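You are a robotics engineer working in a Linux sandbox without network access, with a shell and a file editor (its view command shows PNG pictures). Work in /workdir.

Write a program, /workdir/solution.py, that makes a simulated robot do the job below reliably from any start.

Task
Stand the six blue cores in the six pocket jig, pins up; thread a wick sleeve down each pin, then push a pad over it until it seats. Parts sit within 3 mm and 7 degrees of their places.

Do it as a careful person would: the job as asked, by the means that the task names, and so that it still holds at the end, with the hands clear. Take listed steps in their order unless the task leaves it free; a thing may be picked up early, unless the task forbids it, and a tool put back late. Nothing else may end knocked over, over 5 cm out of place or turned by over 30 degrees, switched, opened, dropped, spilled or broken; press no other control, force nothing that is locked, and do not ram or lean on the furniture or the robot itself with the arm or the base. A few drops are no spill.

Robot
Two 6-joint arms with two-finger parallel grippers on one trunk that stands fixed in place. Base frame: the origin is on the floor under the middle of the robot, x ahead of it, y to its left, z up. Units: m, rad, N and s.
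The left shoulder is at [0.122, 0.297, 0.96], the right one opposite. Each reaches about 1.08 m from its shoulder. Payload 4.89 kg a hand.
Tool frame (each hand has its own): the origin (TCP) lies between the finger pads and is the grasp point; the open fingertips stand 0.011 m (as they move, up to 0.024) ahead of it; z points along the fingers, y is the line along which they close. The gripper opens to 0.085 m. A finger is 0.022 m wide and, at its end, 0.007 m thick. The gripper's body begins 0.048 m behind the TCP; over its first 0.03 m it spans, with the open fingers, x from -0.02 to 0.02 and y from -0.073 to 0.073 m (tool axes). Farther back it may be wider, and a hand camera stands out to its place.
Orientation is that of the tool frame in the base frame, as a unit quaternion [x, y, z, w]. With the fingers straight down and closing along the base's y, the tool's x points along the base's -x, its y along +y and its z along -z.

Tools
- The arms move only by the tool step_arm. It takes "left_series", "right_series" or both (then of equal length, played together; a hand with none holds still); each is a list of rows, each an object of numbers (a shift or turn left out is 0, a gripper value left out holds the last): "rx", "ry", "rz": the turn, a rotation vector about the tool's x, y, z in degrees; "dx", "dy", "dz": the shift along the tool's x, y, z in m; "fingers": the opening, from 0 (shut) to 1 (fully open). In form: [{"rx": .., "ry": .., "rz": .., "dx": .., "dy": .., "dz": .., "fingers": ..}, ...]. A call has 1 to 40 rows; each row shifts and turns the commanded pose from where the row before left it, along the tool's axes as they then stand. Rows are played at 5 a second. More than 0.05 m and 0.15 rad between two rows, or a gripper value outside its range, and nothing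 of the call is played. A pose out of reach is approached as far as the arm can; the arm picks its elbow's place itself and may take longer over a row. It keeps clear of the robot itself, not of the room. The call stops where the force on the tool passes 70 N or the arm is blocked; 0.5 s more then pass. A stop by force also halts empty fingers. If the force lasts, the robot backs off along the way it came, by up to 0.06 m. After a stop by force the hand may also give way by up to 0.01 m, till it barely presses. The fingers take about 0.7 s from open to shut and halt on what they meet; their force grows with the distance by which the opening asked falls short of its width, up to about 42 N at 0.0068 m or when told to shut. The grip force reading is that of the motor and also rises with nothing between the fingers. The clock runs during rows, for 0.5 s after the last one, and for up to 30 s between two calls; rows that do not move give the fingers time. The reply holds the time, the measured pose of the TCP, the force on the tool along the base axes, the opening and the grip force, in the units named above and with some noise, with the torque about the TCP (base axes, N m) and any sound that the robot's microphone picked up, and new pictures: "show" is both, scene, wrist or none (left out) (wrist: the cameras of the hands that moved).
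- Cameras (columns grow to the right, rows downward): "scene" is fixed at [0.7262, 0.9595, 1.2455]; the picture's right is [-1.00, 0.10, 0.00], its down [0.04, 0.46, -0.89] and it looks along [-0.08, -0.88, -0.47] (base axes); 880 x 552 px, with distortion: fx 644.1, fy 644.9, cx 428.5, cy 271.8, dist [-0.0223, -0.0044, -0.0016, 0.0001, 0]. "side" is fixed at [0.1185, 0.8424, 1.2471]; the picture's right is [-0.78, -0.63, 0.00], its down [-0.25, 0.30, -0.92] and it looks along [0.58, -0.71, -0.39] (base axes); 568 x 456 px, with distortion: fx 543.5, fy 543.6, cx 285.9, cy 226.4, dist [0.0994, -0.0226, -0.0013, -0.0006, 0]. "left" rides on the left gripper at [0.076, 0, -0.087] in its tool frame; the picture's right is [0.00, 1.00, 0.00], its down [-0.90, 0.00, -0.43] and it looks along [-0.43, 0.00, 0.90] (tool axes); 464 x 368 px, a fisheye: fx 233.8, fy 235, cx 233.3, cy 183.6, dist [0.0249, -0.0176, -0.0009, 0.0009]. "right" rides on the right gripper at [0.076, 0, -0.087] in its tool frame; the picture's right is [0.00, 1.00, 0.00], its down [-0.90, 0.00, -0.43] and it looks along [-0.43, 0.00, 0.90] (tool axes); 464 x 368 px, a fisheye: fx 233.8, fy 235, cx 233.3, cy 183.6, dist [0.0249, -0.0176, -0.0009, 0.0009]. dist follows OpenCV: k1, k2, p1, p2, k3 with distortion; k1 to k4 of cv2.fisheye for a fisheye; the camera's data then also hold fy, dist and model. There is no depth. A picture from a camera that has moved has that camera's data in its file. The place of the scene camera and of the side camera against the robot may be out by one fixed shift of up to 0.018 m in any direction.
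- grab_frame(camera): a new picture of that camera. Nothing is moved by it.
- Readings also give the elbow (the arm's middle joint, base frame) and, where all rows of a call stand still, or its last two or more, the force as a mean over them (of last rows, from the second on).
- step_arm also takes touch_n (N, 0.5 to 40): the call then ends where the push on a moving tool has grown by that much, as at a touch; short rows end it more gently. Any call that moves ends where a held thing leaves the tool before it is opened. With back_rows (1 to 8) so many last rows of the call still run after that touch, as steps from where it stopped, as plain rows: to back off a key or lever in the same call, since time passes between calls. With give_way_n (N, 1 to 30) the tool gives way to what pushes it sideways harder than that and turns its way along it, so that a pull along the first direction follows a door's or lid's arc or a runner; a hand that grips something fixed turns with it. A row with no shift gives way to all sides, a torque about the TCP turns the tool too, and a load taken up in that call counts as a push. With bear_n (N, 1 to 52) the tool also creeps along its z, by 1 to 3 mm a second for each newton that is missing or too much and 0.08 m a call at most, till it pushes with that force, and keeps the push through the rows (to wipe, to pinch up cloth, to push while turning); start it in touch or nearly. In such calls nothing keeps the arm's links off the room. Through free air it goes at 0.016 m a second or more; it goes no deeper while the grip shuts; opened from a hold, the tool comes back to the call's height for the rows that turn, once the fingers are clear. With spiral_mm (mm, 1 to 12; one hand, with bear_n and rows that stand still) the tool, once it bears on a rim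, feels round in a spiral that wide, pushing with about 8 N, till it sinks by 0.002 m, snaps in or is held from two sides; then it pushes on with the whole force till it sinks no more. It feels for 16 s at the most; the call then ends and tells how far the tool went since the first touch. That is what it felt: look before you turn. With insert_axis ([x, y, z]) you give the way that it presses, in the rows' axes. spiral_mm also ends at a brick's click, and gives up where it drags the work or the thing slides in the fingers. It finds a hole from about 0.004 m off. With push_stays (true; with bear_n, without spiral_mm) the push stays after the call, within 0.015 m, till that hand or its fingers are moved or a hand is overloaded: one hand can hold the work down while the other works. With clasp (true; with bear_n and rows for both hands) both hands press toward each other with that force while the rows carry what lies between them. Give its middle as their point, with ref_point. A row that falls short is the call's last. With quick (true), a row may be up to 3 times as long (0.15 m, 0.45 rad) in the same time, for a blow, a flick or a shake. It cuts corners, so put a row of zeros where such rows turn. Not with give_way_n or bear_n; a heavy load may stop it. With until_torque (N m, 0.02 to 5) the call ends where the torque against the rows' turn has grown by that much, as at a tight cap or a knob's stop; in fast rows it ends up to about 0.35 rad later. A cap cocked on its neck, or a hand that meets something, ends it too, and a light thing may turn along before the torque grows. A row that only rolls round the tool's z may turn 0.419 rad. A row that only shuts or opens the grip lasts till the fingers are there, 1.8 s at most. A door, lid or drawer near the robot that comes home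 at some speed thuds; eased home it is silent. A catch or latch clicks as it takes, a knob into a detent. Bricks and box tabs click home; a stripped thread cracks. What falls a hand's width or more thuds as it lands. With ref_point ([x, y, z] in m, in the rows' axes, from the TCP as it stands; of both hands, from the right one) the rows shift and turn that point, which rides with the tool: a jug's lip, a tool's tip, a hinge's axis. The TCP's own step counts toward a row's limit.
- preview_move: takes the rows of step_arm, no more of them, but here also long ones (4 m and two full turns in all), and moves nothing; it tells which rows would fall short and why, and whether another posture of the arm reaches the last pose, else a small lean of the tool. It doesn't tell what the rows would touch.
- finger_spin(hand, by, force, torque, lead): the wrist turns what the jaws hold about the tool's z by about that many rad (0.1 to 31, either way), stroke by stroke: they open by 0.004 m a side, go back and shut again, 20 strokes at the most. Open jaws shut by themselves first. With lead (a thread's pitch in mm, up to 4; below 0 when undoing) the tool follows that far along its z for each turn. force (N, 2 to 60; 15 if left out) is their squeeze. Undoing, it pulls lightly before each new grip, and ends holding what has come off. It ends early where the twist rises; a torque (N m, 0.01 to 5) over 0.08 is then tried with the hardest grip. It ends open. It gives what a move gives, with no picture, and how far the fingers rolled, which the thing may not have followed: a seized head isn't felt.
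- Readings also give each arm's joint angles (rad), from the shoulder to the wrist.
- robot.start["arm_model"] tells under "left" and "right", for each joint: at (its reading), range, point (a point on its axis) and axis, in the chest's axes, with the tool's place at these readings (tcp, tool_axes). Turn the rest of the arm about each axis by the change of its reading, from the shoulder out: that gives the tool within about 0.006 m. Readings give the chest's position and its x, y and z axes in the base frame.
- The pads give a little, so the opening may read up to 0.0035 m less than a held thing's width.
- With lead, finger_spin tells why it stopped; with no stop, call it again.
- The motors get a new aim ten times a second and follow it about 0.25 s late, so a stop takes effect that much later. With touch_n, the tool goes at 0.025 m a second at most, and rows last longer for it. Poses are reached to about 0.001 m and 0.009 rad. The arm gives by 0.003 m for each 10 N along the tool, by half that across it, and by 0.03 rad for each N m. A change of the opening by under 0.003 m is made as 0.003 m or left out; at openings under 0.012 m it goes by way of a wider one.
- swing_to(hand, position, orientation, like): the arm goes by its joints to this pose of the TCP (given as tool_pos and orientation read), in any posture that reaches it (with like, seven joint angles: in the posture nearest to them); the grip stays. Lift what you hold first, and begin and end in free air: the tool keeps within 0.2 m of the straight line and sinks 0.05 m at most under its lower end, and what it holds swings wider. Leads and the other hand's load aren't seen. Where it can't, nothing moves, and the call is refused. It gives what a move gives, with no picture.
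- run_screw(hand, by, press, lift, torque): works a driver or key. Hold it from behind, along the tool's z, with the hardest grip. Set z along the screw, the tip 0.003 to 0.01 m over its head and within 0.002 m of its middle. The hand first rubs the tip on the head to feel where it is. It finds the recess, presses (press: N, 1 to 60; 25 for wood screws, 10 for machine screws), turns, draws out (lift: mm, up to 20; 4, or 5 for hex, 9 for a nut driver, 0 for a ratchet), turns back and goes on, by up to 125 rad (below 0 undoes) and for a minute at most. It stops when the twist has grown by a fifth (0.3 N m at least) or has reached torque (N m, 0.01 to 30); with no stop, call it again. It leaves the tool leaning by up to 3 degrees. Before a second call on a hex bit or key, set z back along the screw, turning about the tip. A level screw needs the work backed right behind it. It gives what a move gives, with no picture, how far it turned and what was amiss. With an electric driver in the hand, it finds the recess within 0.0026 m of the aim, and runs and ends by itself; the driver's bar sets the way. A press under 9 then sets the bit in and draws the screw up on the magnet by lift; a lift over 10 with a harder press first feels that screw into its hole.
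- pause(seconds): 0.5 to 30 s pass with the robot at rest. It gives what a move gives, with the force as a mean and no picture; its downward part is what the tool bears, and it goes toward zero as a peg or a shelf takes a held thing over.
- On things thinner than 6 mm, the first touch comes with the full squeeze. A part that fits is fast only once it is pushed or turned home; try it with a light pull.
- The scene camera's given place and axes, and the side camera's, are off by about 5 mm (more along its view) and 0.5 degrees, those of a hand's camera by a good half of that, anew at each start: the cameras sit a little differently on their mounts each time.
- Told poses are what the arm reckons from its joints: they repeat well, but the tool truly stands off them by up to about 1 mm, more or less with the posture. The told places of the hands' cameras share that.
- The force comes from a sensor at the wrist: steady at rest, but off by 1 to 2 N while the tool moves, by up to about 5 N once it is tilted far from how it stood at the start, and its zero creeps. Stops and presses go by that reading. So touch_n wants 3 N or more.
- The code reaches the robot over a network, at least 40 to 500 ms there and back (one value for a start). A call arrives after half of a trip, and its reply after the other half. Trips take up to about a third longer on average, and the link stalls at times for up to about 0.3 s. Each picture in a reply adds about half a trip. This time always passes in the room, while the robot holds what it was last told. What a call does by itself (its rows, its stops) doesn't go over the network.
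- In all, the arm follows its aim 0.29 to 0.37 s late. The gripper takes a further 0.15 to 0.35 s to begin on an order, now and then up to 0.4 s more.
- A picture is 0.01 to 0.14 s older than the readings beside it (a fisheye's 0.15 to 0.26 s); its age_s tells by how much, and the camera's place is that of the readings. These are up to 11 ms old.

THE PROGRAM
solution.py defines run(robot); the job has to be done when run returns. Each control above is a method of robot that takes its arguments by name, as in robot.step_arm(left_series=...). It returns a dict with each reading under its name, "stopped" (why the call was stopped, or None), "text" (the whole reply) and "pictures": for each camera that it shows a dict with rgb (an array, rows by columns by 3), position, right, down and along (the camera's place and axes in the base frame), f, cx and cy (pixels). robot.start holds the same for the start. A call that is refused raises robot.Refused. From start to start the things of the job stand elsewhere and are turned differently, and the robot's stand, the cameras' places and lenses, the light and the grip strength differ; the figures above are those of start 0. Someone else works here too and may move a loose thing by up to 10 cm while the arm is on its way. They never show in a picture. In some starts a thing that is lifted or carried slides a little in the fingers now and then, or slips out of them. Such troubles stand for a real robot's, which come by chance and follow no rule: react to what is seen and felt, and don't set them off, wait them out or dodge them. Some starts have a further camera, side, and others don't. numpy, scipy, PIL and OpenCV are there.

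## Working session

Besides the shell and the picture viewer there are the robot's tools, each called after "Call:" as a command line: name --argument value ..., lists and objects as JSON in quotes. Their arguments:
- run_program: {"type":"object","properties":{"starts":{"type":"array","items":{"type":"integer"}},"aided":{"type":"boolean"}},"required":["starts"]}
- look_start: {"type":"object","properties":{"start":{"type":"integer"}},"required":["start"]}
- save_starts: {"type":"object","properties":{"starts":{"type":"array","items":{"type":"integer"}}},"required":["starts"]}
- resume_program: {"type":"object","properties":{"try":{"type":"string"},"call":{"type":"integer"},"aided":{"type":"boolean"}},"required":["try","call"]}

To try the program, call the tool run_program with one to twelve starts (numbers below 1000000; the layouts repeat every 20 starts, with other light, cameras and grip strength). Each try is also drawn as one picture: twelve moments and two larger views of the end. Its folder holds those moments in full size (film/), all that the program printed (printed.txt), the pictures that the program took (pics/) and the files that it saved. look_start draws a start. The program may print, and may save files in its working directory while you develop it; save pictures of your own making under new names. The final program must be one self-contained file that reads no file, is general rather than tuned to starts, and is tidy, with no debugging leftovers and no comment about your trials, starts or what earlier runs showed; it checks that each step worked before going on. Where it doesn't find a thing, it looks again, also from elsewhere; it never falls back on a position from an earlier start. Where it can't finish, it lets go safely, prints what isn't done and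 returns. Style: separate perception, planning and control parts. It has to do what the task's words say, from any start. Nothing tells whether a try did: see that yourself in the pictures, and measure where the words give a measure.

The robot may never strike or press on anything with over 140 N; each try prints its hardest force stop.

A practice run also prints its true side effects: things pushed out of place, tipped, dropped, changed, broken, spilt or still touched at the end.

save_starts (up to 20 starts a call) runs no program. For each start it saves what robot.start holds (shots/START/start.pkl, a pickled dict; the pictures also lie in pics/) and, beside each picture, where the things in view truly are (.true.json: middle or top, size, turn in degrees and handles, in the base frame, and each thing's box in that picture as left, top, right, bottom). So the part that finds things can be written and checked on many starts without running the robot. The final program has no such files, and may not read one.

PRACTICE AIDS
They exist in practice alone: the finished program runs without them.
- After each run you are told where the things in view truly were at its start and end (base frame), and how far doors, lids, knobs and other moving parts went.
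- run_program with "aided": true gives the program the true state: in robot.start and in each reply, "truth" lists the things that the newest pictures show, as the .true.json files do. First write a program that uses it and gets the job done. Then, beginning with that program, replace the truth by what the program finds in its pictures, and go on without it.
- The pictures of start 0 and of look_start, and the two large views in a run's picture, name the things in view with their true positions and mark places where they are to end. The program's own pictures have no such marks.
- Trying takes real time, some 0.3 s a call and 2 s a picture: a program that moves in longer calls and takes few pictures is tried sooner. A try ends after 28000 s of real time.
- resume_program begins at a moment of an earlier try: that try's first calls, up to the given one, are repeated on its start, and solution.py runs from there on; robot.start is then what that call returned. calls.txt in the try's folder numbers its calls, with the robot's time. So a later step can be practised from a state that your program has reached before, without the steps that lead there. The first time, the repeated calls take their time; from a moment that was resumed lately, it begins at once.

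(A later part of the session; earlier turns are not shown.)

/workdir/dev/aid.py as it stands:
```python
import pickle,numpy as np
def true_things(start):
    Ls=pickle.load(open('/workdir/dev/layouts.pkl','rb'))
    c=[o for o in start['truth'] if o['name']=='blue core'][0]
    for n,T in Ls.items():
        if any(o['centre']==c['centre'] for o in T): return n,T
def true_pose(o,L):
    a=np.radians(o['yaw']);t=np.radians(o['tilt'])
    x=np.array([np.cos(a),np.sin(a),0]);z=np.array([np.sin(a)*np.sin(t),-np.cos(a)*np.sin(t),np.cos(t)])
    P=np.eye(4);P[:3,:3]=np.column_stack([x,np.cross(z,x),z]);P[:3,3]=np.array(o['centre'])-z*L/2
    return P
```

```bash
cd /workdir && cat src/30_*.py src/31_*.py src/32_*.py src/34_*.py
```

```text
# ======================================================================================
# Planning
# ======================================================================================

class Kinematics:
    """Closed-form model of one arm, in the posture that it has at the start."""

    JOINTS = [0, 1, 3, 4, 5, 6]

    def __init__(self, start, hand):
        model = start["arm_model"][hand]
        chest = make_pose(start["chest position"], np.array(start["chest axes"]).T)
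        self.at = np.array(model["at"])[self.JOINTS]
        self.limits = np.array(model["range"])[self.JOINTS]
        self.points = apply(chest, np.array(model["point"])[self.JOINTS])
        self.axes = unit(np.array(model["axis"])[self.JOINTS] @ chest[:3, :3].T)
        rotation = Rotation.from_matrix(np.array(model["tool_axes"]).T).as_matrix()
        self.tool = chest @ make_pose(model["tcp"], rotation)
        tcp, along = self.tool[:3, 3], self.tool[:3, 2]
        self.hand_length = (tcp - self.points[4]) @ along
        wrist = tcp - self.hand_length * along
        self.side_offset = (wrist - self.points[0]) @ self.axes[1]
        self.wrist_offset = (wrist - self.points[3]) @ np.cross(along, self.axes[1])
        self.links = [self._in_plane(self.points[i + 1] - self.points[i]) for i in (1, 2)]

    def _in_plane(self, v):
        return v - (v @ self.axes[1]) * self.axes[1]

    def chain(self, joints):
        """The motion of each link from its place at the start."""
        motion, motions = np.eye(4), []
        for angle, point, axis in zip(joints - self.at, self.points, self.axes):
            rotation = turn(axis * angle)
            motion = motion @ make_pose(point - rotation @ point, rotation)
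            motions.append(motion)
        return motions

    def skeleton(self, joints):
        """Shoulder, elbow and the wrist's corner points."""
        motions = self.chain(joints)
        wrist = self.tool[:3, 3] - self.hand_length * self.tool[:3, 2]
        points = [apply(motions[i], self.points[i]) for i in (1, 2, 3, 4)]
        return np.array(points + [apply(motions[4], wrist)])

    def solve(self, pose):
        """Joint angles for a tool pose, whatever their limits; None if out of reach."""
        base, normal = self.points[0], self.axes[1]
        wrist = pose[:3, 3] - self.hand_length * pose[:3, 2]
        radius = np.hypot(*(wrist - base)[:2])
        if radius < 2 * abs(self.side_offset):
            return None
        azimuth = signed_angle(np.cross(normal, Z), wrist - base, Z)
        azimuth -= np.arcsin(self.side_offset / radius)
        back = turn(-Z * azimuth)
        rotation, wrist = back @ pose[:3, :3], base + back @ (wrist - base)
        offset = unit(np.cross(rotation[:, 2], normal))
        span = self._in_plane(wrist - self.wrist_offset * offset - self.points[1])
        upper, lower = np.linalg.norm(self.links, axis=1)
        cosine = (span @ span - upper ** 2 - lower ** 2) / (2 * upper * lower)
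        if abs(cosine) >= 1:
            return None
        elbow = np.arccos(cosine) - signed_angle(*self.links, normal)
        shoulder = signed_angle(self.links[0] + turn(normal * elbow) @ self.links[1], span, normal)
        pitch = signed_angle(np.cross(self.tool[:3, 2], normal), offset, normal)
        rotation = turn(-normal * pitch) @ rotation
        lean = signed_angle(self.tool[:3, 2], rotation[:, 2], self.axes[4])
        rotation = turn(-self.axes[4] * lean) @ rotation
        roll = signed_angle(self.tool[:3, 0], rotation[:, 0], self.axes[5])
        wrist_pitch = (pitch - shoulder - elbow) * (self.axes[3] @ normal)
        joints = self.at + [azimuth * self.axes[0, 2], shoulder, elbow, wrist_pitch, lean, roll]
        middle = self.limits.mean(axis=1)
        return middle + (joints - middle + np.pi) % (2 * np.pi) - np.pi

    def reach(self, pose, reserve=1.0):
        """Joint angles for a pose that lies within the arm's limits with some reserve, else None."""
        joints = self.solve(pose)
        if joints is None:
            return None
        low = self.limits[:, 0] + reserve * np.array([0.08, 0.08, 0.3, 0.08, 0.08, 0.08])
        high = self.limits[:, 1] - reserve * 0.08
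        regular = abs(np.sin(joints[4])) > 0.25 + 0.1 * reserve
        return joints if regular and (joints > low).all() and (joints < high).all() else None

    def forward(self, joints):
        return self.chain(joints)[-1] @ self.tool

HOUSING_BOXES = 4
FINGER_WIDTH = 0.022


def fingertip(opening):
    """How far the fingertips stand ahead of the TCP."""
    return -0.028 + 0.91 * np.sqrt(0.05715 ** 2 - (opening / 2 - 0.0047) ** 2)


def hand_boxes(opening):
    """The gripper as boxes in the tool frame: fingers, links, palm, then the housings."""
    half, tip = opening / 2, fingertip(opening)
    boxes = []
    for side in (-1, 1):
        for x, inner, outer, back, front in (
                (0.011, half, half + 0.007, tip - 0.007, tip),
                (0.011, half, half + 0.0135, tip - 0.040, tip - 0.007),
                (0.014, half, half + 0.034, tip - 0.055, tip - 0.040),
                (0.019, min(half, 0.012), max(0.055, half + 0.033), -0.055, tip - 0.055),
                (0.019, 0.0, max(0.067, half + 0.030), -0.095, -0.055)):
            y = sorted((side * inner, side * outer))
            boxes.append(((-x, y[0], back), (x, y[1], front)))
    boxes.append(((-0.02, -0.025, -0.095), (0.02, 0.025, -0.048)))
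    boxes.append(((-0.034, -0.034, -0.242), (0.034, 0.034, -0.097)))
    boxes.append(((-0.055, -0.017, -0.120), (-0.028, 0.017, -0.083)))
    boxes.append(((0.062, -0.017, -0.114), (0.096, 0.017, -0.083)))
    return np.array(boxes)


def box_points(low, high, step):
    """Points on the surface of a box."""
    ticks = [np.linspace(a, b, 1 + max(1, int(np.ceil((b - a) / step)))) for a, b in zip(low, high)]
    points = np.stack(np.meshgrid(*ticks, indexing="ij"), -1).reshape(-1, 3)
    return points[((points == low) | (points == high)).any(axis=1)]


class Obstacles:
    """A set of boxes, each given as a frame with its low and high corner in that frame."""

    def __init__(self, boxes):
        self.axes = np.array([frame[:3, :3] for frame, _, _ in boxes])
        self.middles = np.array([apply(frame, np.add(low, high) / 2) for frame, low, high in boxes])
        self.halves = np.array([np.subtract(high, low) / 2 for _, low, high in boxes])

    def distances(self, points, which=slice(None)):
        """Signed distances, one row a box and one column a point."""
        beyond = np.abs((points - self.middles[which, None]) @ self.axes[which]) - self.halves[which, None]
        return np.linalg.norm(np.maximum(beyond, 0), axis=-1) + np.minimum(beyond.max(axis=-1), 0)


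class Body:
    """One arm with its gripper at an opening, and the part that it carries."""

    STEPS = [0.003, 0.004, 0.007, 0.009, 0.012] * 2 + [0.012, 0.016, 0.008, 0.008]
    MARGINS = [0.0, 0.0, 0.002, 0.003, 0.004] * 2 + [0.002, 0.007, 0.005, 0.005]
    LINK_RADII = np.array([0.06] * 6 + [0.066] * 3 + [0.055] * 2)

    def __init__(self, kinematics, opening, load=None, reserve=1.0):
        self.kinematics, self.reserve = kinematics, reserve
        self.clouds = [box_points(*box, step) for box, step in zip(hand_boxes(opening), self.STEPS)]
        if load is not None:
            self.clouds += [apply(load.pose, box_points(box.low, box.high, 0.005)) for box in load.kind.bulk]
        self.margins = np.pad(self.MARGINS, (0, len(self.clouds) - len(self.MARGINS)))
        self.middles = np.array([cloud.mean(axis=0) for cloud in self.clouds])
        self.radii = np.array([np.linalg.norm(cloud - cloud.mean(axis=0), axis=1).max() for cloud in self.clouds])

    def clearance(self, pose, obstacles, enough=0.03):
        """The least room left at this pose, up to 'enough'; -1 where the pose is out of reach."""
        joints = self.kinematics.reach(pose, self.reserve)
        if joints is None:
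            return -1.0
        _, elbow, *wrist = self.kinematics.skeleton(joints)
        links = np.vstack([np.linspace(elbow, wrist[0], 7)[:-1], wrist, np.add(wrist[:-1], wrist[1:]) / 2])
        room = min(enough, (obstacles.distances(links) - self.LINK_RADII).min())
        bounds = obstacles.distances(apply(pose, self.middles)) - self.radii - self.margins
        for index in np.argsort(bounds.min(axis=0)):
            near = np.flatnonzero(bounds[:, index] < room)
            if len(near) == 0:
                break
            room = min(room, obstacles.distances(apply(pose, self.clouds[index]), near).min() - self.margins[index])
        return room

    def passes(self, poses, obstacles, room):
        return all(self.clearance(pose, obstacles, room) >= room for pose in poses)


def pose_gap(first, last):
    """Distance and angle between two poses."""
    angle = np.linalg.norm(turn_vector(first[:3, :3].T @ last[:3, :3]))
    return np.linalg.norm(last[:3, 3] - first[:3, 3]), angle


def straight(first, last, step, turn_step=0.14):
    """Poses from the first (left out) to the last by the shortest shift and turn."""
    distance, angle = pose_gap(first, last)
    count = max(1, int(np.ceil(max(distance / step, angle / turn_step))))
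    swing = turn_vector(first[:3, :3].T @ last[:3, :3])
    return [make_pose(first[:3, 3] + share * (last - first)[:3, 3], first[:3, :3] @ turn(share * swing))
            for share in np.arange(1, count + 1) / count]


def sweep(kinematics, first, last):
    """Poses, one a row, that take the tool across free air with all joints turning evenly."""
    ends, count = [kinematics.solve(pose) for pose in (first, last)], 2
    while True:
        poses = [kinematics.forward(joints) for joints in np.linspace(*ends, count + 1)]
        excess = (np.array([pose_gap(a, b) for a, b in zip(poses, poses[1:])]) / [0.042, 0.135]).max()
        if excess <= 1:
            return poses[1:-1] + [last]
        count = max(count + 1, int(np.ceil(count * excess)))


def exits(body, pose, obstacles):
    """Poses that a straight move up, and perhaps towards the shoulder, reaches without less room; with their cost."""
    room = np.clip(body.clearance(pose, obstacles) - MM, -0.02, 0.01)
    inward = unit((body.kinematics.points[0] - pose[:3, 3]) * [1, 1, 0])
    found = []
    for rise, pull in itertools.product((0.0, 0.02, 0.045, 0.075, 0.11, 0.15, 0.2), (0.0, 0.05, 0.12)):
        end = shifted(pose, rise * Z + pull * inward)
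        if body.passes(straight(pose, end, 0.012)[::-1], obstacles, room):
            found.append((rise + 1.5 * pull, end, body.clearance(end, obstacles)))
    return found


def plan_path(body, start, goal, obstacles):
    """A low and clear way from start to goal, one pose a row: up, across and down. None if there is none."""
    pairs = sorted(itertools.product(exits(body, start, obstacles), exits(body, goal, obstacles)),
                   key=lambda pair: pair[0][0] + pair[1][0])
    for room, ((up, first, first_room), (down, last, last_room)) in itertools.product((0.011, 0.005), pairs):
        if min(first_room, last_room) < room:
            continue
        across = sweep(body.kinematics, first, last)
        halves = [make_pose((a + b)[:3, 3] / 2, a[:3, :3]) for a, b in zip([first] + across, across)]
        if body.passes(across, obstacles, room) and body.passes(halves, obstacles, room / 2):
            before = straight(start, first, 0.025) + [first] * 2 if up else []
            after = [last] * 2 + straight(last, goal, 0.025) if down else []
            return before + across + after
    return None


def look_poses(mount, target, distances, angles, lead):
    """Tool poses (yaw and tilt in degrees) that show the target by the slope 'lead' over the picture's middle."""
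    line = unit(mount.nominal[:3, 2] - lead * mount.nominal[:3, 1])
    for distance, (yaw, tilt) in itertools.product(distances, angles):
        pose = tool_pose(0, yaw, tilt)
        yield shifted(pose, target - apply(pose, mount.nominal[:3, 3] + distance * line))


class World:
    """What is known of the bench: the jig, the holders, the loose parts and what stands in the pockets."""

    def __init__(self, jig):
        self.jig = jig
        self.loose, self.holders = [], {}
        self.stacks = [[] for _ in range(POCKETS)]

    @property
    def bench(self):
        """The jig's frame, down on the bench."""
        return shifted(self.jig, -POCKET_HEIGHT * Z)

    def pocket(self, index):
        return self.jig @ make_pose(pocket_offsets()[index] * X)

    def placed(self, kind, index):
        return Part(kind, shifted(self.pocket(index), kind.seat * Z))

    def waiting(self, kind):
        """The pockets in which a part of this kind comes next."""
        return [index for index, stack in enumerate(self.stacks) if len(stack) == LAYERS.index(kind)]

    def furniture(self):
        return [(self.bench, (xs[0], ys[0], -0.1), (xs[1], ys[1], top)) for xs, ys, top in FURNITURE.values()]

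    def seated(self):
        return [box for stack in self.stacks for part in stack for box in part.boxes]

    def fixtures(self):
        xs, ys = BENCH_TOP
        boxes = [(self.bench, (xs[0], ys[0], -0.1), (xs[1], ys[1], 0)), *self.furniture()]
        for part in [Part(POCKET, self.pocket(index)) for index in range(POCKETS)] + list(self.holders.values()):
            boxes += part.boxes
        return boxes

    def obstacles(self, without=(), filled=False):
        """All that the arms keep off but for some loose parts; 'filled' foresees a jig with everything in it."""
        stacks = [[self.placed(kind, index) for kind in LAYERS] for index in range(POCKETS)] if filled else self.stacks
        parts = [part for part in itertools.chain(self.loose, *stacks) if part not in without]
        return Obstacles([(np.eye(4), *TRUNK), *self.fixtures(), *(box for part in parts for box in part.boxes)])

    def floor_under(self, point):
        """Height of what a thing lying there rests on."""
        tops = [self.bench[2, 3]]
        for frame, low, high in self.fixtures():
            local = apply(inverse(frame), point)[:2]
            if (local > low[:2]).all() and (local < high[:2]).all():
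                tops.append(frame[2, 3] + high[2])
        return max(tops)


HOVER, RETREAT = 40 * MM, 45 * MM
RELEASE_OPENING = {CORE: 35 * MM, SLEEVE: 16 * MM, PAD: 35 * MM}
ENTRY_HEIGHT = {CORE: 14 * MM, SLEEVE: 74 * MM, PAD: 72 * MM}      # of a part's foot over the rim, before it goes down
HALF_TURN = make_pose(0, turn(Z * np.pi))


@dataclass
class Grasp:
    """A way to take a loose part: with which hand, where the tool stands in the part's frame, how wide it opens."""
    hand: str
    part: Part
    tool: np.ndarray
    width: float
    opening: float

    @property
    def pose(self):
        return self.part.pose @ self.tool


@dataclass
class Transfer:
    """A grasp and the pose at which the part is let go: in a pocket, or on the bench if that is None."""
    grasp: Grasp
    goal: np.ndarray
    pocket: int = None


def slanted_grip(kind, degrees, camera_high, lying):
    """The tool in a part's frame: it comes from the +y side, at that angle to the part's axis.

    The fingertips hold the part low, clear of what it lies on and of a core's flange. Once the part
    stands, the camera is over the tool's axis or under it.
    """
    sine, cosine = np.sin(np.radians(degrees)), np.cos(np.radians(degrees))
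    if kind is CORE:
        lowest, height = -5.5, min(20, 36 - 11.55 * cosine / sine - 11 * sine)
    elif kind is PAD:
        lowest, height = -6.5, 15 - 5.4 * cosine
    else:
        lowest, height = -2.0, 11 - 5 * cosine if lying else 11 + 8 * sine
    tips = np.array([0, lowest + 11 * abs(cosine) if lying else 0, height]) * MM
    along = -cosine * Z - sine * Y
    across = (sine * Z - cosine * Y) * (1 if camera_high else -1)
    return make_pose(tips - fingertip(kind.width) * along, np.column_stack([across, np.cross(along, across), along]))


def grip_frames(part):
    """Frames, in the part's own, that serve as well: +y up if it lies, +z up if it stands."""
    ends = [np.eye(4)]
    if part.kind is not CORE:
        ends.append(make_pose(part.kind.length * Z, turn(Y * np.pi)))
    if part.kind is SLEEVE:
        first = signed_angle(part.pose[:3, 1], -X if part.upright else Z, part.pose[:3, 2])
        rolls = np.radians((0, 20, -20, 45, -45, 90, -90) if part.upright else [0])
        frames = [make_pose(0, turn(Z * (first + roll))) @ end for roll in rolls for end in ends]
    else:
        frames = [side @ end for side in (np.eye(4), HALF_TURN) for end in ends]
    return [frame for frame in frames if (part.pose @ frame)[2, 2 if part.upright else 1] > 0]


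def seating_grips(part):
    """Grips from which a part can be put in its place, the best first: the frame gripped, and the tool in it."""
    if part.upright:
        leans, cameras = (0, 10, 20) if part.kind is SLEEVE else (20, 30, 10, 40), (False,)
    else:
        leans, cameras = (45, 50, 40, 55, 35), (False, True)
    for lean, camera_high, frame in itertools.product(leans, cameras, grip_frames(part)):
        yield frame, slanted_grip(part.kind, lean, camera_high, not part.upright)


def shifting_grips(part):
    """Grips that only serve to lay a part elsewhere, the steepest first: the tool in the part's frame, and the width."""
    crosswise = make_pose(PAD.length / 2 * Z, turn(Y * np.pi / 2)) @ make_pose(-PAD.length / 2 * Z)
    ways = [(np.eye(4), part.kind.width)]
    if part.kind is PAD and not part.upright:
        ways.append((crosswise, PAD.length))
    leans = (0, 15, 30) if part.upright else (90, 80, 100, 70, 110, 60, 120, 50, 130, 42, 138)
    rises = {CORE: (0, 2), SLEEVE: (0,), PAD: (0, 2.5, 5)}[part.kind]
    frame = grip_frames(part)[0]
    for rise, lean, (way, width), camera_high in itertools.product(rises, leans, ways, (False, True)):
        tool = slanted_grip(part.kind, lean, camera_high, not part.upright)
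        yield frame @ way @ shifted(tool, rise * MM * (Z if part.upright else Y)), width


def release_height(kind, tool):
    """Height of a part's foot over the pocket's rim at which a tool, standing so in its frame, lets go."""
    if kind is not CORE:
        return kind.seat + 3.2 * MM
    lowest_corner = apply(tool, fingertip(kind.width) * Z)[2] - FINGER_WIDTH / 2 * abs(tool[2, 0])
    return -min(7 * MM, lowest_corner - 2.5 * MM)


class Planner:
    """Chooses hands, grips and poses that the arms can reach without touching anything."""

    # The gap at each open finger and the least room round the hand, from ample to tight.
    MARGINS = np.array([(5, 1.8), (3.5, 1.2), (2.5, 0.4)]) * MM

    def __init__(self, world, kinematics):
        self.world, self.kinematics = world, kinematics
        self.failed, self.bodies = [], {}

    def body(self, hand, opening):
        key = hand, round(opening / MM)
        if key not in self.bodies:
            self.bodies[key] = Body(self.kinematics[hand], opening)
        return self.bodies[key]

    def hands_for(self, point):
        """The hands, that on the point's side first."""
        return HANDS if point[1] > 0.02 else HANDS[::-1]

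    def has_failed(self, pose):
        gaps = (pose_gap(pose, other) for other in self.failed)
        return any(distance < 8 * MM and angle < 0.06 for distance, angle in gaps)

    def can_grasp(self, grasp, obstacles, room):
        poses = [shifted(grasp.pose, height * Z) for height in (0, HOVER, 0.3 * HOVER)]
        return self.body(grasp.hand, grasp.opening).passes(poses, obstacles, room) and not self.has_failed(grasp.pose)

    def seat_for(self, hand, kind, tool, pockets, obstacles):
        """A pocket and the pose in it for a frame held with the tool standing so in it; None if there is none."""
        body, height = self.body(hand, RELEASE_OPENING[kind]), release_height(kind, tool)
        yaws = (0, 20, -20, 45, -45) if kind is SLEEVE else (0,)
        for yaw, index in itertools.product(yaws, pockets):
            goal = self.world.pocket(index) @ make_pose(height * Z, turn(Z * np.radians(yaw)))
            pose = goal @ tool
            poses = [pose, shifted(pose, (ENTRY_HEIGHT[kind] - height) * Z), shifted(pose, -RETREAT * pose[:3, 2])]
            if body.passes(poses, obstacles, 0.5 * MM) and not self.has_failed(pose):
                return index, goal
        return None

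    def seating(self, part, pockets, obstacles):
        """A transfer that puts the part in its place, in the farthest of the pockets that will do; or None."""
        pockets = sorted(pockets, key=lambda index: -np.linalg.norm(self.world.pocket(index)[:3, 3] - part.middle))
        seats = {}
        for (gap, room), hand in itertools.product(self.MARGINS, self.hands_for(part.middle)):
            for frame, tool in seating_grips(part):
                grasp = Grasp(hand, part, frame @ tool, part.kind.width, part.kind.width + 2 * gap)
                if self.can_grasp(grasp, obstacles, room):
                    key = hand, tool.tobytes()
                    if key not in seats:
                        seats[key] = self.seat_for(hand, part.kind, tool, pockets, obstacles)
                    if seats[key]:
                        return Transfer(grasp, seats[key][1] @ inverse(frame), seats[key][0])
        return None

    def free_spots(self, near, obstacles):
        """Places on the bench before the jig with room all round, the nearest first."""
        spots = apply(self.world.bench, grid(np.array([-0.05, 0.11, 0]), X, Y, 0.4, 0.06, 0.02).reshape(-1, 3))
        room = obstacles.distances(spots + 5 * MM * Z)
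        room = np.where((obstacles.middles[:, 2] + obstacles.halves[:, 2] > spots[0, 2] + MM)[:, None], room, 1).min(axis=0)
        chosen = []
        for index in np.argsort(np.linalg.norm(spots - near, axis=1) - 4 * np.minimum(room, 0.07)):
            if room[index] > 0.035 and all(np.linalg.norm(spots[index] - spot) > 0.05 for spot in chosen):
                chosen.append(spots[index])
        return chosen

    def shifting(self, part, pockets):
        """A transfer that lays the part where, and turned so that, it can be seated in one of the pockets; or None."""
        kind, obstacles, others = part.kind, self.world.obstacles(), self.world.obstacles([part])
        pitch = 0 if part.upright else FLAT_ATTITUDES[kind][0][0]
        frame = grip_frames(part)[0]
        for gap, room in self.MARGINS:
            grasps = [Grasp(hand, part, tool, width, width + 2 * gap)
                      for tool, width in shifting_grips(part) for hand in self.hands_for(part.middle)]
            grasps = [grasp for grasp in grasps if self.can_grasp(grasp, obstacles, room)]
            for spot in self.free_spots(part.middle, others) if grasps else ():
                for yaw in (-90, -60, -120, -30, -150, 90, 60, 120, 30, 150, 0, 180):
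                    rotation = turn(Z * np.radians(yaw)) @ turn(X * np.radians(pitch))
                    laid = Part(kind, resting_pose(kind, rotation, kind.length / 2 * Z, spot, spot[2]) @ inverse(frame))
                    grasp = next((grasp for grasp in grasps if self.can_grasp(replace(grasp, part=laid), others, room)), None)
                    if grasp and self.seating(laid, pockets, self.world.obstacles([part], filled=kind is PAD)):
                        return Transfer(grasp, laid.pose)
        return None

    def over_pad(self, index, height, opening, angles, hands):
        """A hand and a pose with the fingertips' middle over a pocket at that height; None if there is none."""
        obstacles = Obstacles([*self.world.fixtures(), *(box for part in self.world.loose for box in part.boxes)])
        for (yaw, tilt), hand in itertools.product(angles, hands):
            pose = make_pose(0, turn(Y * np.radians(tilt)) @ tool_pose(0, yaw)[:3, :3])
            pose = shifted(pose, apply(self.world.pocket(index), height * Z) - fingertip(opening) * pose[:3, 2])
            if self.body(hand, opening).passes([shifted(pose, rise * Z) for rise in (-10 * MM, HOVER)], obstacles, MM):
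                return hand, pose
        return None

    def viewpoint(self, hand, opening, poses):
        """The first of the poses that the hand can take with room to spare, or None."""
        body, obstacles = self.body(hand, opening), self.world.obstacles()
        return next((pose for pose in poses if body.clearance(pose, obstacles, 0.012) >= 0.012), None)
```

```bash
cd /workdir && cat dev/t_plan.py dev/t_dbg.py dev/t_dbg2.py dev/mk_worlds.py dev/cache.py dev/exp_head.py dev/build.py dev/data.py
```

```text
import sys,time;sys.path.insert(0,'/workdir/dev')
from data import *
from aid import *
Ls=pickle.load(open('/workdir/dev/layouts.pkl','rb'))
K={'blue core':CORE,'long wick sleeve':SLEEVE,'bored pad':PAD}
def world_of(n):
    J={h:c[2] for h,c in pickle.load(open(survey_dir(n)+'/log.pkl','rb'))['cal'].items()};j=np.round(J['left'][:3,3]/0.01)*0.01;j[2]=0.786
    W=World(jig_pose(j,np.pi/2))
    W.loose=[Part(K[o['name']],true_pose(o,K[o['name']].length)) for o in Ls[n] if o['name'] in K]
    C=sorted([p for p in W.loose if p.kind is CORE],key=lambda p:p.pose[0,2])
    mid=np.mean([p.middle for p in C],0);a=np.arctan2(*(np.mean([p.middle for p in C[:3]],0)-mid)[1::-1])
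    W.holders['tray']=Part(TRAY,make_pose([*mid[:2],0.76],turn(Z*a)))
    S=[p for p in W.loose if p.kind is SLEEVE];mid=np.mean([p.middle for p in S],0)
    W.holders['rack']=Part(RACK,make_pose([*mid[:2],0.76],S[0].pose[:3,:3]))
    return W
def seen_world(n):
    J,L=pickle.load(open('/workdir/dev/cal_cache/world%d.pkl'%n,'rb'));W=World(J);KK={k.name:k for k in(*LAYERS,RACK,TRAY)}
    for k,p in L:
        if KK[k] in LAYERS: W.loose.append(Part(KK[k],p))
        else: W.holders[KK[k]]=Part(KK[k],p)
    return W
if __name__=='__main__':
  for n in map(int,sys.argv[1:]) if len(sys.argv)>1 else range(20):
    W=seen_world(n);st=pickle.load(open('shots/%d/start.pkl'%n,'rb'));kin={h:Kinematics(st,h) for h in HANDS}
    P=Planner(W,kin);line=[];t0=time.time()
    pads=[p for p in W.loose if p.kind is PAD]
    for p in pads:
        if not P.seating(p,range(6),W.obstacles(pads,True)):
            T=P.shifting(p,range(6));line.append('early%s:%s'%((apply(inverse(W.bench),p.middle)*1000).round()[:2],T and (T.grasp.hand[0],round(T.grasp.width*1000),(T.grasp.pose[:3,2]).round(2),round((T.grasp.opening-T.grasp.width)*500,1),(apply(inverse(W.bench),Part(PAD,T.goal).middle)*1000).round()[:2])))
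            if T: p.pose=T.goal
    for kind in LAYERS:
      line.append('|')
      while W.waiting(kind):
        C=sorted([p for p in W.loose if p.kind is kind],key=lambda p:-p.middle[1])
        T=next(filter(None,(P.seating(p,W.waiting(kind),W.obstacles()) for p in C)),None) or next(filter(None,(P.shifting(p,W.waiting(kind)) for p in C)),None)
        if T is None: line.append('STUCK%s'%[(apply(inverse(W.bench),p.middle)*1000).round() for p in C]);break
        g=T.grasp;p=g.part;lean=np.degrees(np.arccos(abs(g.tool[2,2])))
        tool=T.goal@g.tool;above=shifted(tool,Z*(0.04 if T.pocket is None else ENTRY_HEIGHT[kind]-(T.goal[2,3]-0.786) if T.goal[2,2]>0 else 0.049))
        path=plan_path(Body(kin[g.hand],g.width,Part(kind,inverse(g.tool)),0.3),shifted(g.pose,Z*HOVER),above,W.obstacles([p]))
        line.append('%s%s:%d%s%s%s'%(g.hand[0],'S' if T.pocket is None else T.pocket,round(lean),'h' if tool[2,0]>0.05 else '','!'*(int(g.opening-g.width<0.008)+int(g.opening-g.width<0.006)),'' if path else 'NOPATH'))
        if T.pocket is None: p.pose=T.goal
        else: W.loose.remove(p);W.stacks[T.pocket].append(Part(kind,W.pocket(T.pocket)@make_pose(Z*kind.seat)))
    pr=[P.over_pad(i,0.05,0.008,[(0,0),(0,-8),(0,-16)],HANDS) for i in range(6)]
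    sq=[P.over_pad(i,0.038,0.034,[(y,t) for t in(0,-8,-16) for y in(90,-90)],HANDS) for i in range(6)]
    f=lambda o:'-' if o is None else o[0][0]+'%d'%round(np.degrees(np.arccos(-o[1][2,2])))
    print(n,W.jig[0,3].round(2),' '.join(line),'NOPRESS'*(None in pr+sq),'%.0fs'%(time.time()-t0),flush=True)
from t_plan import *
def why(B,pose,O):
    j=B.kinematics.reach(pose)
    if j is None: return 'reach %s'%(B.kinematics.solve(pose),)
    D=[(O.distances(apply(pose,c)).min(1)-m) for c,m in zip(B.clouds,B.margins)];D=np.array(D);h,o=np.unravel_index(D.argmin(),D.shape)
    return 'clr %.1f hand %d obst %d %.1f'%(B.clearance(pose,O)*1000,h,o,D.min()*1000)
if __name__=='__main__':
  for n in (0,10,11,16,9):
    W=world_of(n);st=pickle.load(open('shots/%d/start.pkl'%n,'rb'));kin={h:Kinematics(st,h) for h in HANDS};P=Planner(W,kin);O=W.obstacles()
    for p in [p for p in W.loose if p.kind is CORE]:
        if n and P.seating(p): continue
        print(n,(p.middle*1000).round(),'axis',p.pose[:3,2].round(2))
        if n==0:
          for lean in(45,55):
            for high in(False,True):
                g=p.pose@grip_frames(p)[0]@slanted_grip(CORE,lean,high,True)
                print('   ',lean,high,why(P.body('left',0.038),g,O))
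        else:
          G=[Grasp(h,p,t,w,w+0.01) for t,w in shifting_grips(p) for h in HANDS];G=[g for g in G if P.can_grasp(g,O,0.0006)]
          print('    shifts',[(g.hand[0],round(np.degrees(np.arccos(-g.tool[2,2])))) for g in G],'spots',[(apply(inverse(W.bench),s)*1000).round()[:2] for s in P.free_spots(p.middle,W.obstacles(p))][:5])
from t_dbg import *
names=['trunk','bench',*FURNITURE]+['pocket%d'%i for i in range(6)]
for n,kind,xy in ((1,PAD,(-194,-18)),(8,PAD,(-179,-35)),(16,PAD,(-178,-32)),(9,PAD,(35,-95)),(9,PAD,(-190,-15)),(17,PAD,(-43,-65)),(6,CORE,(234,-68)),(10,CORE,(356,-79))):
    W=seen_world(n);st=pickle.load(open('shots/%d/start.pkl'%n,'rb'));kin={h:Kinematics(st,h) for h in HANDS};P=Planner(W,kin)
    p=min(W.loose,key=lambda p:np.linalg.norm(apply(inverse(W.bench),p.middle)[:2]*1000-xy));W.loose=[p]
    print(n,kind.name,xy,'axis(jig)',(inverse(W.bench)@p.pose)[:3,2].round(2),'x',(inverse(W.bench)@p.pose)[:3,0].round(2))
    for full in (0,3) if kind is PAD else (0,):
        W.stacks=[[Part(k,W.pocket(i)@make_pose(Z*k.seat)) for k in LAYERS[:full]] for i in range(6)];O=W.obstacles()
        R=[]
        for t,w in shifting_grips(p):
            for h in HANDS:
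                g=Grasp(h,p,t,w,w+0.005);B=P.body(h,g.opening)
                R.append((min(B.clearance(shifted(g.pose,Z*z),O) for z in(0,0.012,0.04)),g,B))
        R.sort(key=lambda r:-r[0])
        print('  full',full,'ok',sum(r[0]>0.0004 for r in R),[(r[1].hand[0],round(r[1].width*1000),(inverse(W.bench)@r[1].pose)[:3,2].round(2),round(r[0]*1000,1),why(r[2],r[1].pose,O)) for r in R[:2]])
print(list(enumerate(names)))
from cache import *
import t_plan,time
for n in map(int,sys.argv[1:]):
    V,M,J=cached(survey_dir(n));V=[v for v in V if v.tag!='park'];W=World(J['left']);T=t_plan.world_of(n);t=time.time()
    log=[];lib.trace=lambda *a:log.append(a)
    O=Overhead(V,W.jig,W.furniture(),0.014)
    for kind,sg in((RACK,1),(TRAY,-1)): W.holders[kind]=O.find_holder(V,kind,sg)
    W.loose=find_racked(V,W.holders[RACK])
    for kind in(CORE,PAD): W.loose+=find_loose(kind,O,V,W.floor_under)
    err={k:[min(np.linalg.norm(p.middle-q.middle) for p in W.loose if p.kind is k)*1000 for q in T.loose if q.kind is k] for k in LAYERS}
    R=np.array([a[1:] for a in log if a[0]=='  racked'])
    print(n,[sum(p.kind is k for p in W.loose) for k in LAYERS],[round(max(err[k]),1) for k in LAYERS],'racked',R[:,0].min().round(2),R[:,1].max().round(2),'pads',np.sort([max(a[3][:2]) for a in log if a[:2]==('  spot','pad')])[::-1][4:9],'%.0fs'%(time.time()-t),flush=True)
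    pickle.dump((W.jig,[(p.kind.name,p.pose) for p in W.loose+list(W.holders.values())]),open('/workdir/dev/cal_cache/world%d.pkl'%n,'wb'))
import sys;sys.path.insert(0,'/workdir/dev')
from data import *
import os
def cached(path):
    f='/workdir/dev/cal_cache/'+os.path.basename(path)+'.pkl';os.makedirs('/workdir/dev/cal_cache',exist_ok=True)
    if not os.path.exists(f):
        V,M,J=recal(path);pickle.dump(({h:M[h].correction for h in M},J),open(f,'wb'))
    C,J=pickle.load(open(f,'rb'));V,M,_=load(path)
    for h in M: M[h].correction=C[h]
    return V,M,J
R16=sorted(glob.glob('/workdir/runs/016_start*'))
R16=[r for r in R16 if os.path.exists(r+'/log.pkl') and not r.endswith('47')]
import pickle,time,sys
sys.path.insert(0,'/workdir/dev')
import aid
def mk_world(n):
    import t_plan
    W0=t_plan.world_of(n);W=World(W0.jig);W.holders=W0.holders
    K={k.name:k for k in(CORE,SLEEVE,PAD)}
    W.loose=[Part(K[p.kind.name],p.pose) for p in W0.loose]
    return W
def near(link,name,p):
    T=[o for o in link.readings['truth'] if o['name']==name]
    if not T: return None
    o=min(T,key=lambda o:np.linalg.norm(np.array(o['centre'])-p))
    return {k:o[k] for k in('centre','yaw','tilt','foot_top_z')} if np.linalg.norm(np.array(o['centre'])-p)<0.06 else None
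def resume(robot,n):
    TRACE['file']=open('trace.txt','w')
    st=pickle.load(open('/workdir/shots/%d/start.pkl'%n,'rb'))
    link=Link(robot);now=link.readings;link.readings=dict(st);arms={h:Arm(link,h) for h in HANDS};link.readings.update(now)
    return link,arms['left'],arms['right']
def go(arm,goal,O,load=None,opening=None,**k):
    path=plan_path(Body(arm.kinematics,max(arm.opening,opening or 0),load),arm.pose,goal,O)
    if path is None: raise Trouble('no path')
    arm.play(path,opening=opening,**k)
def snap(arm,tag):
    TRACE['tag']=tag;return arm.look()
def dump(L,R,W):
    pickle.dump(dict(views=TRACE['views'],cal={a.name:(a.mount.nominal,a.mount.correction,W.jig) for a in(L,R)}),open('log.pkl','wb'))
S='long wick sleeve';P='bored pad';C='blue core'
import glob,sys
parts=sorted(glob.glob('/workdir/src/*.py'))
txt=''.join(open(p).read() for p in parts)
import re
open('/workdir/dev/lib.py','w').write(txt)
if len(sys.argv)>1:
    txt+='\n\n'+open(sys.argv[1]).read()
open('/workdir/solution.py','w').write(txt)
import pickle,sys,glob,json
sys.path.insert(0,'/workdir/dev')
from lib import *
def survey_dir(n):
    return sorted(glob.glob('/workdir/runs/00[789]_start%d'%n))[-1]
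def load(path,cal=True):
    d=pickle.load(open(path+'/log.pkl','rb'))
    M={}
    for h,(nom,cor,J) in d['cal'].items():
        M[h]=Mount(nom,cor if cal else np.eye(4),cal)
    V=[]
    for t,h,tag,pic,op,truth in d['views']:
        v=View(pic,M[h],op);v.tag=tag;v.hand=h;v.time=t;v.truth=truth;V.append(v)
    return V,M,{h:c[2] for h,c in d['cal'].items()}
def truth0(n):
    out={}
    for f in glob.glob('/workdir/shots/%d/**/*.true.json'%n,recursive=True):
        t=json.load(open(f))
        for o in (t if isinstance(t,list) else t['things']):
            out[(o['name'],tuple(o.get('centre',o.get('top'))))]=o
    return list(out.values())
def bgr(v): return np.clip(v.rgb[...,::-1],0,255).astype(np.uint8).copy()
import lib,copy
lib.trace=lambda *a:None
def recal(path):
    V,M,J=load(path,False);J2={}
    for h in HANDS:
        J2[h]=calibrate([v for v in V if v.hand==h and v.tag=='cal'],J[h]);M[h].calibrated=True
    for v in V: v._clear=None
    return V,M,J2
def overlay(v,items,centre=None,half=50,s=5):
    c=v.project(items[0][1][:3,3] if centre is None else centre);x0,y0=(np.rint(c)-half).astype(int)
    im=cv2.copyMakeBorder(bgr(v),300,300,300,300,0)[max(y0+300,0):y0+300+2*half,max(x0+300,0):x0+300+2*half]
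    if im.shape[:2]!=(2*half,2*half): return np.zeros((2*half*s,2*half*s,3),np.uint8)
    im=cv2.resize(im,None,fx=s,fy=s,interpolation=cv2.INTER_CUBIC)
    for k,(solids,pose) in enumerate(items):
        p,_,_=outline(solids,v,pose)
        if len(p)==0: continue
        for q in (v.project(apply(pose,p))-[x0,y0]+0.5)*s-0.5: cv2.circle(im,tuple(np.rint(q*4).astype(int)),4,[(0,0,255),(0,255,255),(255,0,255)][k%3],-1,cv2.LINE_AA,2)
    return im
from aid import true_pose
NAME={'core':'blue core','sleeve':'long wick sleeve','pad':'bored pad'}
KIND={'core':CORE,'sleeve':SLEEVE,'pad':PAD}
def truths(v,kind): return [true_pose(o,kind.length) for o in v.truth or [] if o['name']==NAME[kind.name]]
def nearest_true(v,kind,p):
    T=truths(v,kind)
    return min(T,key=lambda P:np.linalg.norm(Part(kind,P).middle-p)) if T else None
def free6(P,kind,s=0.005,a=0.1): return motions(Part(kind,P).middle,np.eye(3)*s,np.eye(3)*a)
```

```bash
cd /workdir && cat dev/exp_aided.py dev/exp_x.py dev/mont.py; ls runs; ls dev/cal_cache
```

```text
import pickle,time,sys
sys.path.insert(0,'/workdir/dev')
import aid
def mk_world(n):
    import t_plan
    W0=t_plan.world_of(n);W=World(W0.jig);W.holders=W0.holders
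    K={k.name:k for k in(CORE,SLEEVE,PAD)}
    W.loose=[Part(K[p.kind.name],p.pose) for p in W0.loose]
    return W
def near(link,name,p):
    T=[o for o in link.readings['truth'] if o['name']==name]
    if not T: return None
    o=min(T,key=lambda o:np.linalg.norm(np.array(o['centre'])-p))
    return {k:o[k] for k in('centre','yaw','tilt','foot_top_z')} if np.linalg.norm(np.array(o['centre'])-p)<0.06 else None
def resume(robot,n):
    TRACE['file']=open('trace.txt','w')
    st=pickle.load(open('/workdir/shots/%d/start.pkl'%n,'rb'))
    link=Link(robot);now=link.readings;link.readings=dict(st);arms={h:Arm(link,h) for h in HANDS};link.readings.update(now)
    return link,arms['left'],arms['right']
def go(arm,goal,O,load=None,opening=None,**k):
    path=plan_path(Body(arm.kinematics,max(arm.opening,opening or 0),load),arm.pose,goal,O)
    if path is None: raise Trouble('no path')
    arm.play(path,opening=opening,**k)
def snap(arm,tag):
    TRACE['tag']=tag;return arm.look()
def dump(L,R,W):
    pickle.dump(dict(views=TRACE['views'],cal={a.name:(a.mount.nominal,a.mount.correction,W.jig) for a in(L,R)}),open('log.pkl','wb'))
S='long wick sleeve';P='bored pad';C='blue core'
NAME={'core':C,'sleeve':S,'pad':P}
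def run(robot):
    TRACE['file']=open('trace.txt','w')
    link=Link(robot);arms={h:Arm(link,h) for h in HANDS};L,R=arms['left'],arms['right']
    n,_=aid.true_things(robot.start);W=mk_world(n);j=W.jig[:3,3]
    PARK={'left':tool_pose([0.45,0.62,1.05]),'right':tool_pose([0.45,-0.62,1.05])}
    active=[None]
    def use(a):
        o=R if a is L else L
        if pose_gap(o.pose,PARK[o.name])[0]>0.02: go(o,PARK[o.name],W.obstacles())
    def look(arm,tag,path=()):
        TRACE['tag']=tag;arm.play(list(path),still=2 if path else 1,look=True);return arm.view()
    def goto(arm,goal,tag,load=None,opening=None,without=()):
        path=plan_path(Body(arm.kinematics,max(arm.opening,opening or 0),load),arm.pose,goal,W.obstacles(without))
        if path is None: raise Trouble('no path')
        TRACE['tag']=tag
        r=arm.play(path,opening=opening,still=2,look=True)
        if r: trace('PATH STOP',r);arm.play([],still=1,look=True)
        return arm.view()
    def true(kind,p,r=0.03):
        T=[o for o in link.readings['truth'] if o['name']==NAME[kind.name]]
        if not T: return None
        o=min(T,key=lambda o:np.linalg.norm(np.array(o['centre'])-p))
        return o if np.linalg.norm(np.array(o['centre'])-p)<r else None
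    def short(o): return o and (np.array(o['centre'])*1000,o['yaw'],o['tilt'])
    def inhand(arm,kind,held,tag):
        e=apply(arm.pose@held,Z*kind.length/2);o=true(kind,e,0.5)
        d=(np.array(o['centre'])-e) if o else np.ones(3)
        trace(' ','SLIP' if np.linalg.norm(d)>0.002 else 'ok',tag,d*1000,'tool',d@arm.pose[:3,:3]*1000,o and (o['yaw'],o['tilt']),arm.opening*1000);return d
    def options(p,i):
        kind=p.kind;O=W.obstacles([p]);O2=W.obstacles([p]+W.stacks[i])
        for a in (L,R) if p.pose[1,3]>0.0 else (R,L):
            B=Body(a.kinematics,{'core':.040,'sleeve':.018,'pad':.044}[kind.name]);B2=Body(a.kinematics,{'core':.033,'sleeve':.016,'pad':.035}[kind.name])
            if kind is SLEEVE:
                for tilt,yaw in itertools.product((0,-10,-20),(0,20,-20)):
                    G=tool_pose(0,yaw,tilt);G[:3,3]=p.pose[:3,3]+Z*0.011-G[:3,2]*fingertip(0.006)
                    T=shifted(G,W.pocket(i)[:3,3]+Z*0.026-p.pose[:3,3])
                    if min(B.clearance(G,O),B2.clearance(T,O2),B2.clearance(shifted(T,Z*0.05),O2))>0.0005: yield a,G,inverse(G)@p.pose,T
                continue
            for pose,g,deg,high in lying_grips(p):
                if min(B.clearance(pose@g,O),B.clearance(shifted(pose@g,Z*0.04),O))<0.001: continue
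                for yaw in(0,np.pi):
                    T=W.pocket(i)@make_pose(Z*(-0.007 if kind is CORE else 0.022),turn(Z*yaw))@g
                    if T[0,2]>0 and min(B2.clearance(T,O2),B2.clearance(shifted(T,Z*0.05),O2))>0.0003 and high==(i%3==1): yield a,pose@g,inverse(g),T
    def do(p,i):
        kind=p.kind;op={'core':.040,'sleeve':.018,'pad':.044}[kind.name]
        for attempt in range(3):
            o=next(options(p,i),None)
            if o is None: trace('no option',kind.name,i);return False
            a,G,held,T=o;use(a);trace(kind.name,i,a.name,p.middle*1000)
            goto(a,shifted(G,Z*0.04),'%s %d hover'%(kind.name,i),opening=op)
            o=true(kind,p.middle,0.003)
            if o: break
            known=[q.middle for q in W.loose+sum(W.stacks,[])]
            c=[o for o in link.readings['truth'] if o['name']==NAME[kind.name] and min(np.linalg.norm(np.array(o['centre'])-k) for k in known)>0.003 and np.linalg.norm(np.array(o['centre'])-p.middle)<0.13]
            trace('MOVED?',[short(o) for o in c])
            if len(c)!=1: break
            p.pose=aid.true_pose(c[0],kind.length)
        r=a.play(straight(a.pose,G,0.01),touch_n=6)
        if r: trace('  touch on way down',(a.pose-G)[:3,3]*1000)
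        w=a.grip(0.028 if kind is PAD else 0);W.loose.remove(p)
        look(a,'%s %d lifted'%(kind.name,i),straight(a.pose,shifted(a.pose,Z*0.04),0.015));d=inhand(a,kind,held,'lifted')
        if np.linalg.norm(d)>0.02: return False
        up={'core':0.02,'sleeve':0.042,'pad':0.046}[kind.name]
        goto(a,shifted(T,Z*up),'%s %d above'%(kind.name,i),Part(kind,held));d=inhand(a,kind,held,'above')
        if np.linalg.norm(d)>0.02: return False
        if np.linalg.norm(d)>0.002: T=shifted(T,-d);a.play(straight(a.pose,shifted(T,Z*up),0.005))
        for dx,dy in ((0,0),(1,0),(-1,0),(0,1),(0,-1)):
            T1=shifted(T,np.array([dx,dy,0])*MM)
            if (dx,dy)!=(0,0): a.play(straight(a.pose,shifted(T1,Z*up),0.01))
            r=a.play(straight(a.pose,T1,0.004),touch_n=3);rest=(a.pose-T1)[:3,3]*1000
            trace('  insert',bool(r),rest,a.force)
            if rest[2]<{'core':5,'sleeve':10,'pad':30}[kind.name]: break
        look(a,'%s %d in'%(kind.name,i));inhand(a,kind,held,'in')
        a.grip({'core':.035,'sleeve':.016,'pad':.036}[kind.name])
        look(a,'%s %d back'%(kind.name,i),straight(a.pose,shifted(a.pose,(Z if kind is SLEEVE else -a.pose[:3,2])*0.045),0.02))
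        z={'core':-0.020,'sleeve':0.026,'pad':0.022}[kind.name];q=Part(kind,W.pocket(i)@make_pose(Z*z));W.stacks[i].append(q)
        o=true(kind,q.middle,0.05);trace('  result',o and ((np.array(o['centre'])-q.middle)*1000,o['yaw'],o['tilt']))
        return True
    try:
        for arm,c in((L,j),(R,j-0.06*Y)):
            use(arm)
            for ang in ([(0,10),(0,0),(0,-10)],[(70,0),(70,-10),(55,-10)],[(0,-32)],[(-70,0),(-70,-10),(-55,-10),(-40,-15)]):
                for p in look_poses(arm.mount,c,(0.18,0.2,0.23,0.26,0.3),ang):
                    if Body(arm.kinematics,0.085).clearance(p,W.obstacles())>0.025: goto(arm,p,'cal');break
        for kind in (CORE,SLEEVE,PAD):
            for i in range(5,-1,-1):
                if len(W.stacks[i])!=(CORE,SLEEVE,PAD).index(kind): continue
                for p in sorted([p for p in W.loose if p.kind is kind],key=lambda p:-p.pose[1,3]):
                    if next(options(p,i),None):
                        try:
                            if do(p,i): break
                        except Trouble as e: trace('TROUBLE',e);break
            for arm,c in((L,j+0.05*Y),(R,j-0.05*Y)):
                use(arm)
                for ang in ([(0,-10),(0,-20)],[(0,-40)]):
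                    for p in look_poses(arm.mount,c+Z*0.03,(0.18,0.2,0.23,0.26,0.3),ang):
                        if Body(arm.kinematics,0.085).clearance(p,W.obstacles())>0.012: goto(arm,p,'check '+kind.name,opening=0.085);break
    finally: dump(L,R,W)
import pickle,time,sys
sys.path.insert(0,'/workdir/dev')
import aid
def mk_world(n):
    import t_plan
    W0=t_plan.world_of(n);W=World(W0.jig);W.holders=W0.holders
    K={k.name:k for k in(CORE,SLEEVE,PAD)}
    W.loose=[Part(K[p.kind.name],p.pose) for p in W0.loose]
    return W
def near(link,name,p):
    T=[o for o in link.readings['truth'] if o['name']==name]
    if not T: return None
    o=min(T,key=lambda o:np.linalg.norm(np.array(o['centre'])-p))
    return {k:o[k] for k in('centre','yaw','tilt','foot_top_z')} if np.linalg.norm(np.array(o['centre'])-p)<0.06 else None
def resume(robot,n):
    TRACE['file']=open('trace.txt','w')
    st=pickle.load(open('/workdir/shots/%d/start.pkl'%n,'rb'))
    link=Link(robot);now=link.readings;link.readings=dict(st);arms={h:Arm(link,h) for h in HANDS};link.readings.update(now)
    return link,arms['left'],arms['right']
def go(arm,goal,O,load=None,opening=None,**k):
    path=plan_path(Body(arm.kinematics,max(arm.opening,opening or 0),load),arm.pose,goal,O)
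    if path is None: raise Trouble('no path')
    arm.play(path,opening=opening,**k)
def snap(arm,tag):
    TRACE['tag']=tag;return arm.look()
def dump(L,R,W):
    pickle.dump(dict(views=TRACE['views'],cal={a.name:(a.mount.nominal,a.mount.correction,W.jig) for a in(L,R)}),open('log.pkl','wb'))
S='long wick sleeve';P='bored pad';C='blue core'
def run(robot):
    link,L,R=resume(robot,4)
    W=mk_world(4);cores=[p for p in W.loose if p.kind is CORE]
    for i,p in zip((5,4,3),[cores[0],cores[3],cores[1]]):
        W.loose.remove(p);W.stacks[i]=[Part(CORE,W.pocket(i)@make_pose(-Z*0.020))]
    pads=[p for p in W.loose if p.kind is PAD];W.loose.remove(pads[2]);p=pads[3];O=W.obstacles([p])
    try:
        trace(link.readings['text'])
        for pose,g,deg,high in lying_grips(p):
            if Body(L.kinematics,0.044).clearance(pose@g,O)>0.001: break
        trace(pose@g,L.kinematics.solve(pose@g),L.kinematics.limits.T,L.kinematics.skeleton(L.kinematics.solve(pose@g)))
        trace(R.pose[:3,3])
        R.play(straight(R.pose,shifted(R.pose,[-0.05,-0.2,0.05]),0.04))
        L.grip(0.044)
        for w in (0.031,0.030,0.029,0.028,0.026,0.023):
            L.play(straight(L.pose,pose@g,0.01),touch_n=6);trace((L.pose-pose@g)[:3,3]*1000)
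            L.grip(w);trace(w*1000,L.opening*1000,L.reading('gripper_force'))
            L.play(straight(L.pose,shifted(L.pose,Z*0.03),0.02));snap(L,'lifted');trace(near(link,P,p.middle),L.opening*1000,L.reading('gripper_force'))
            L.play(straight(L.pose,shifted(pose@g,Z*0.001),0.02));L.grip(0.044)
    finally: dump(L,R,W)
import sys,cv2,numpy as np
def mont(ims,out,cols=2,s=2,labels=None):
    ims=[cv2.resize(i,None,fx=s,fy=s,interpolation=cv2.INTER_CUBIC) if s!=1 else i.copy() for i in ims]
    h=max(i.shape[0] for i in ims);w=max(i.shape[1] for i in ims)
    rows=(len(ims)+cols-1)//cols
    M=np.zeros((rows*h,cols*w,3),np.uint8)
    for k,i in enumerate(ims):
        M[k//cols*h:k//cols*h+i.shape[0],k%cols*w:k%cols*w+i.shape[1]]=i
        if labels: cv2.putText(M,str(labels[k]),(k%cols*w+3,k//cols*h+14),0,0.45,(0,255,255),1)
    cv2.imwrite(out,M)
if __name__=='__main__':
    mont([cv2.imread(f) for f in sys.argv[4:]],sys.argv[1],int(sys.argv[2]),float(sys.argv[3]),[f.split('/')[-1] for f in sys.argv[4:]])
002_start0
003_start0
004_start0
005_start0
006_start14
006_start6
006_start8
006_start9
007_start6
008_start0
008_start1
008_start10
008_start2
008_start3
008_start4
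008_start5
008_start7
008_start8
008_start9
009_start11
009_start12
009_start13
009_start14
009_start15
009_start16
009_start17
009_start18
009_start19
010_start4
011_start4
012_start4
013_start4
014_start4
015_start4
016_start21
016_start22
016_start25
016_start28
016_start30
016_start31
016_start34
016_start37
016_start39
016_start47
007_start6.pkl
008_start0.pkl
008_start1.pkl
008_start10.pkl
008_start2.pkl
008_start3.pkl
008_start4.pkl
008_start5.pkl
008_start7.pkl
008_start8.pkl
008_start9.pkl
009_start11.pkl
009_start12.pkl
009_start13.pkl
009_start14.pkl
009_start15.pkl
009_start16.pkl
009_start17.pkl
009_start18.pkl
009_start19.pkl
016_start21.pkl
016_start22.pkl
016_start25.pkl
016_start28.pkl
016_start30.pkl
016_start31.pkl
016_start34.pkl
016_start37.pkl
016_start39.pkl
world0.pkl
world1.pkl
world10.pkl
world11.pkl
world12.pkl
world13.pkl
world14.pkl
world15.pkl
world16.pkl
world17.pkl
world18.pkl
world19.pkl
world2.pkl
world3.pkl
world4.pkl
world5.pkl
world6.pkl
world7.pkl
world8.pkl
world9.pkl
```

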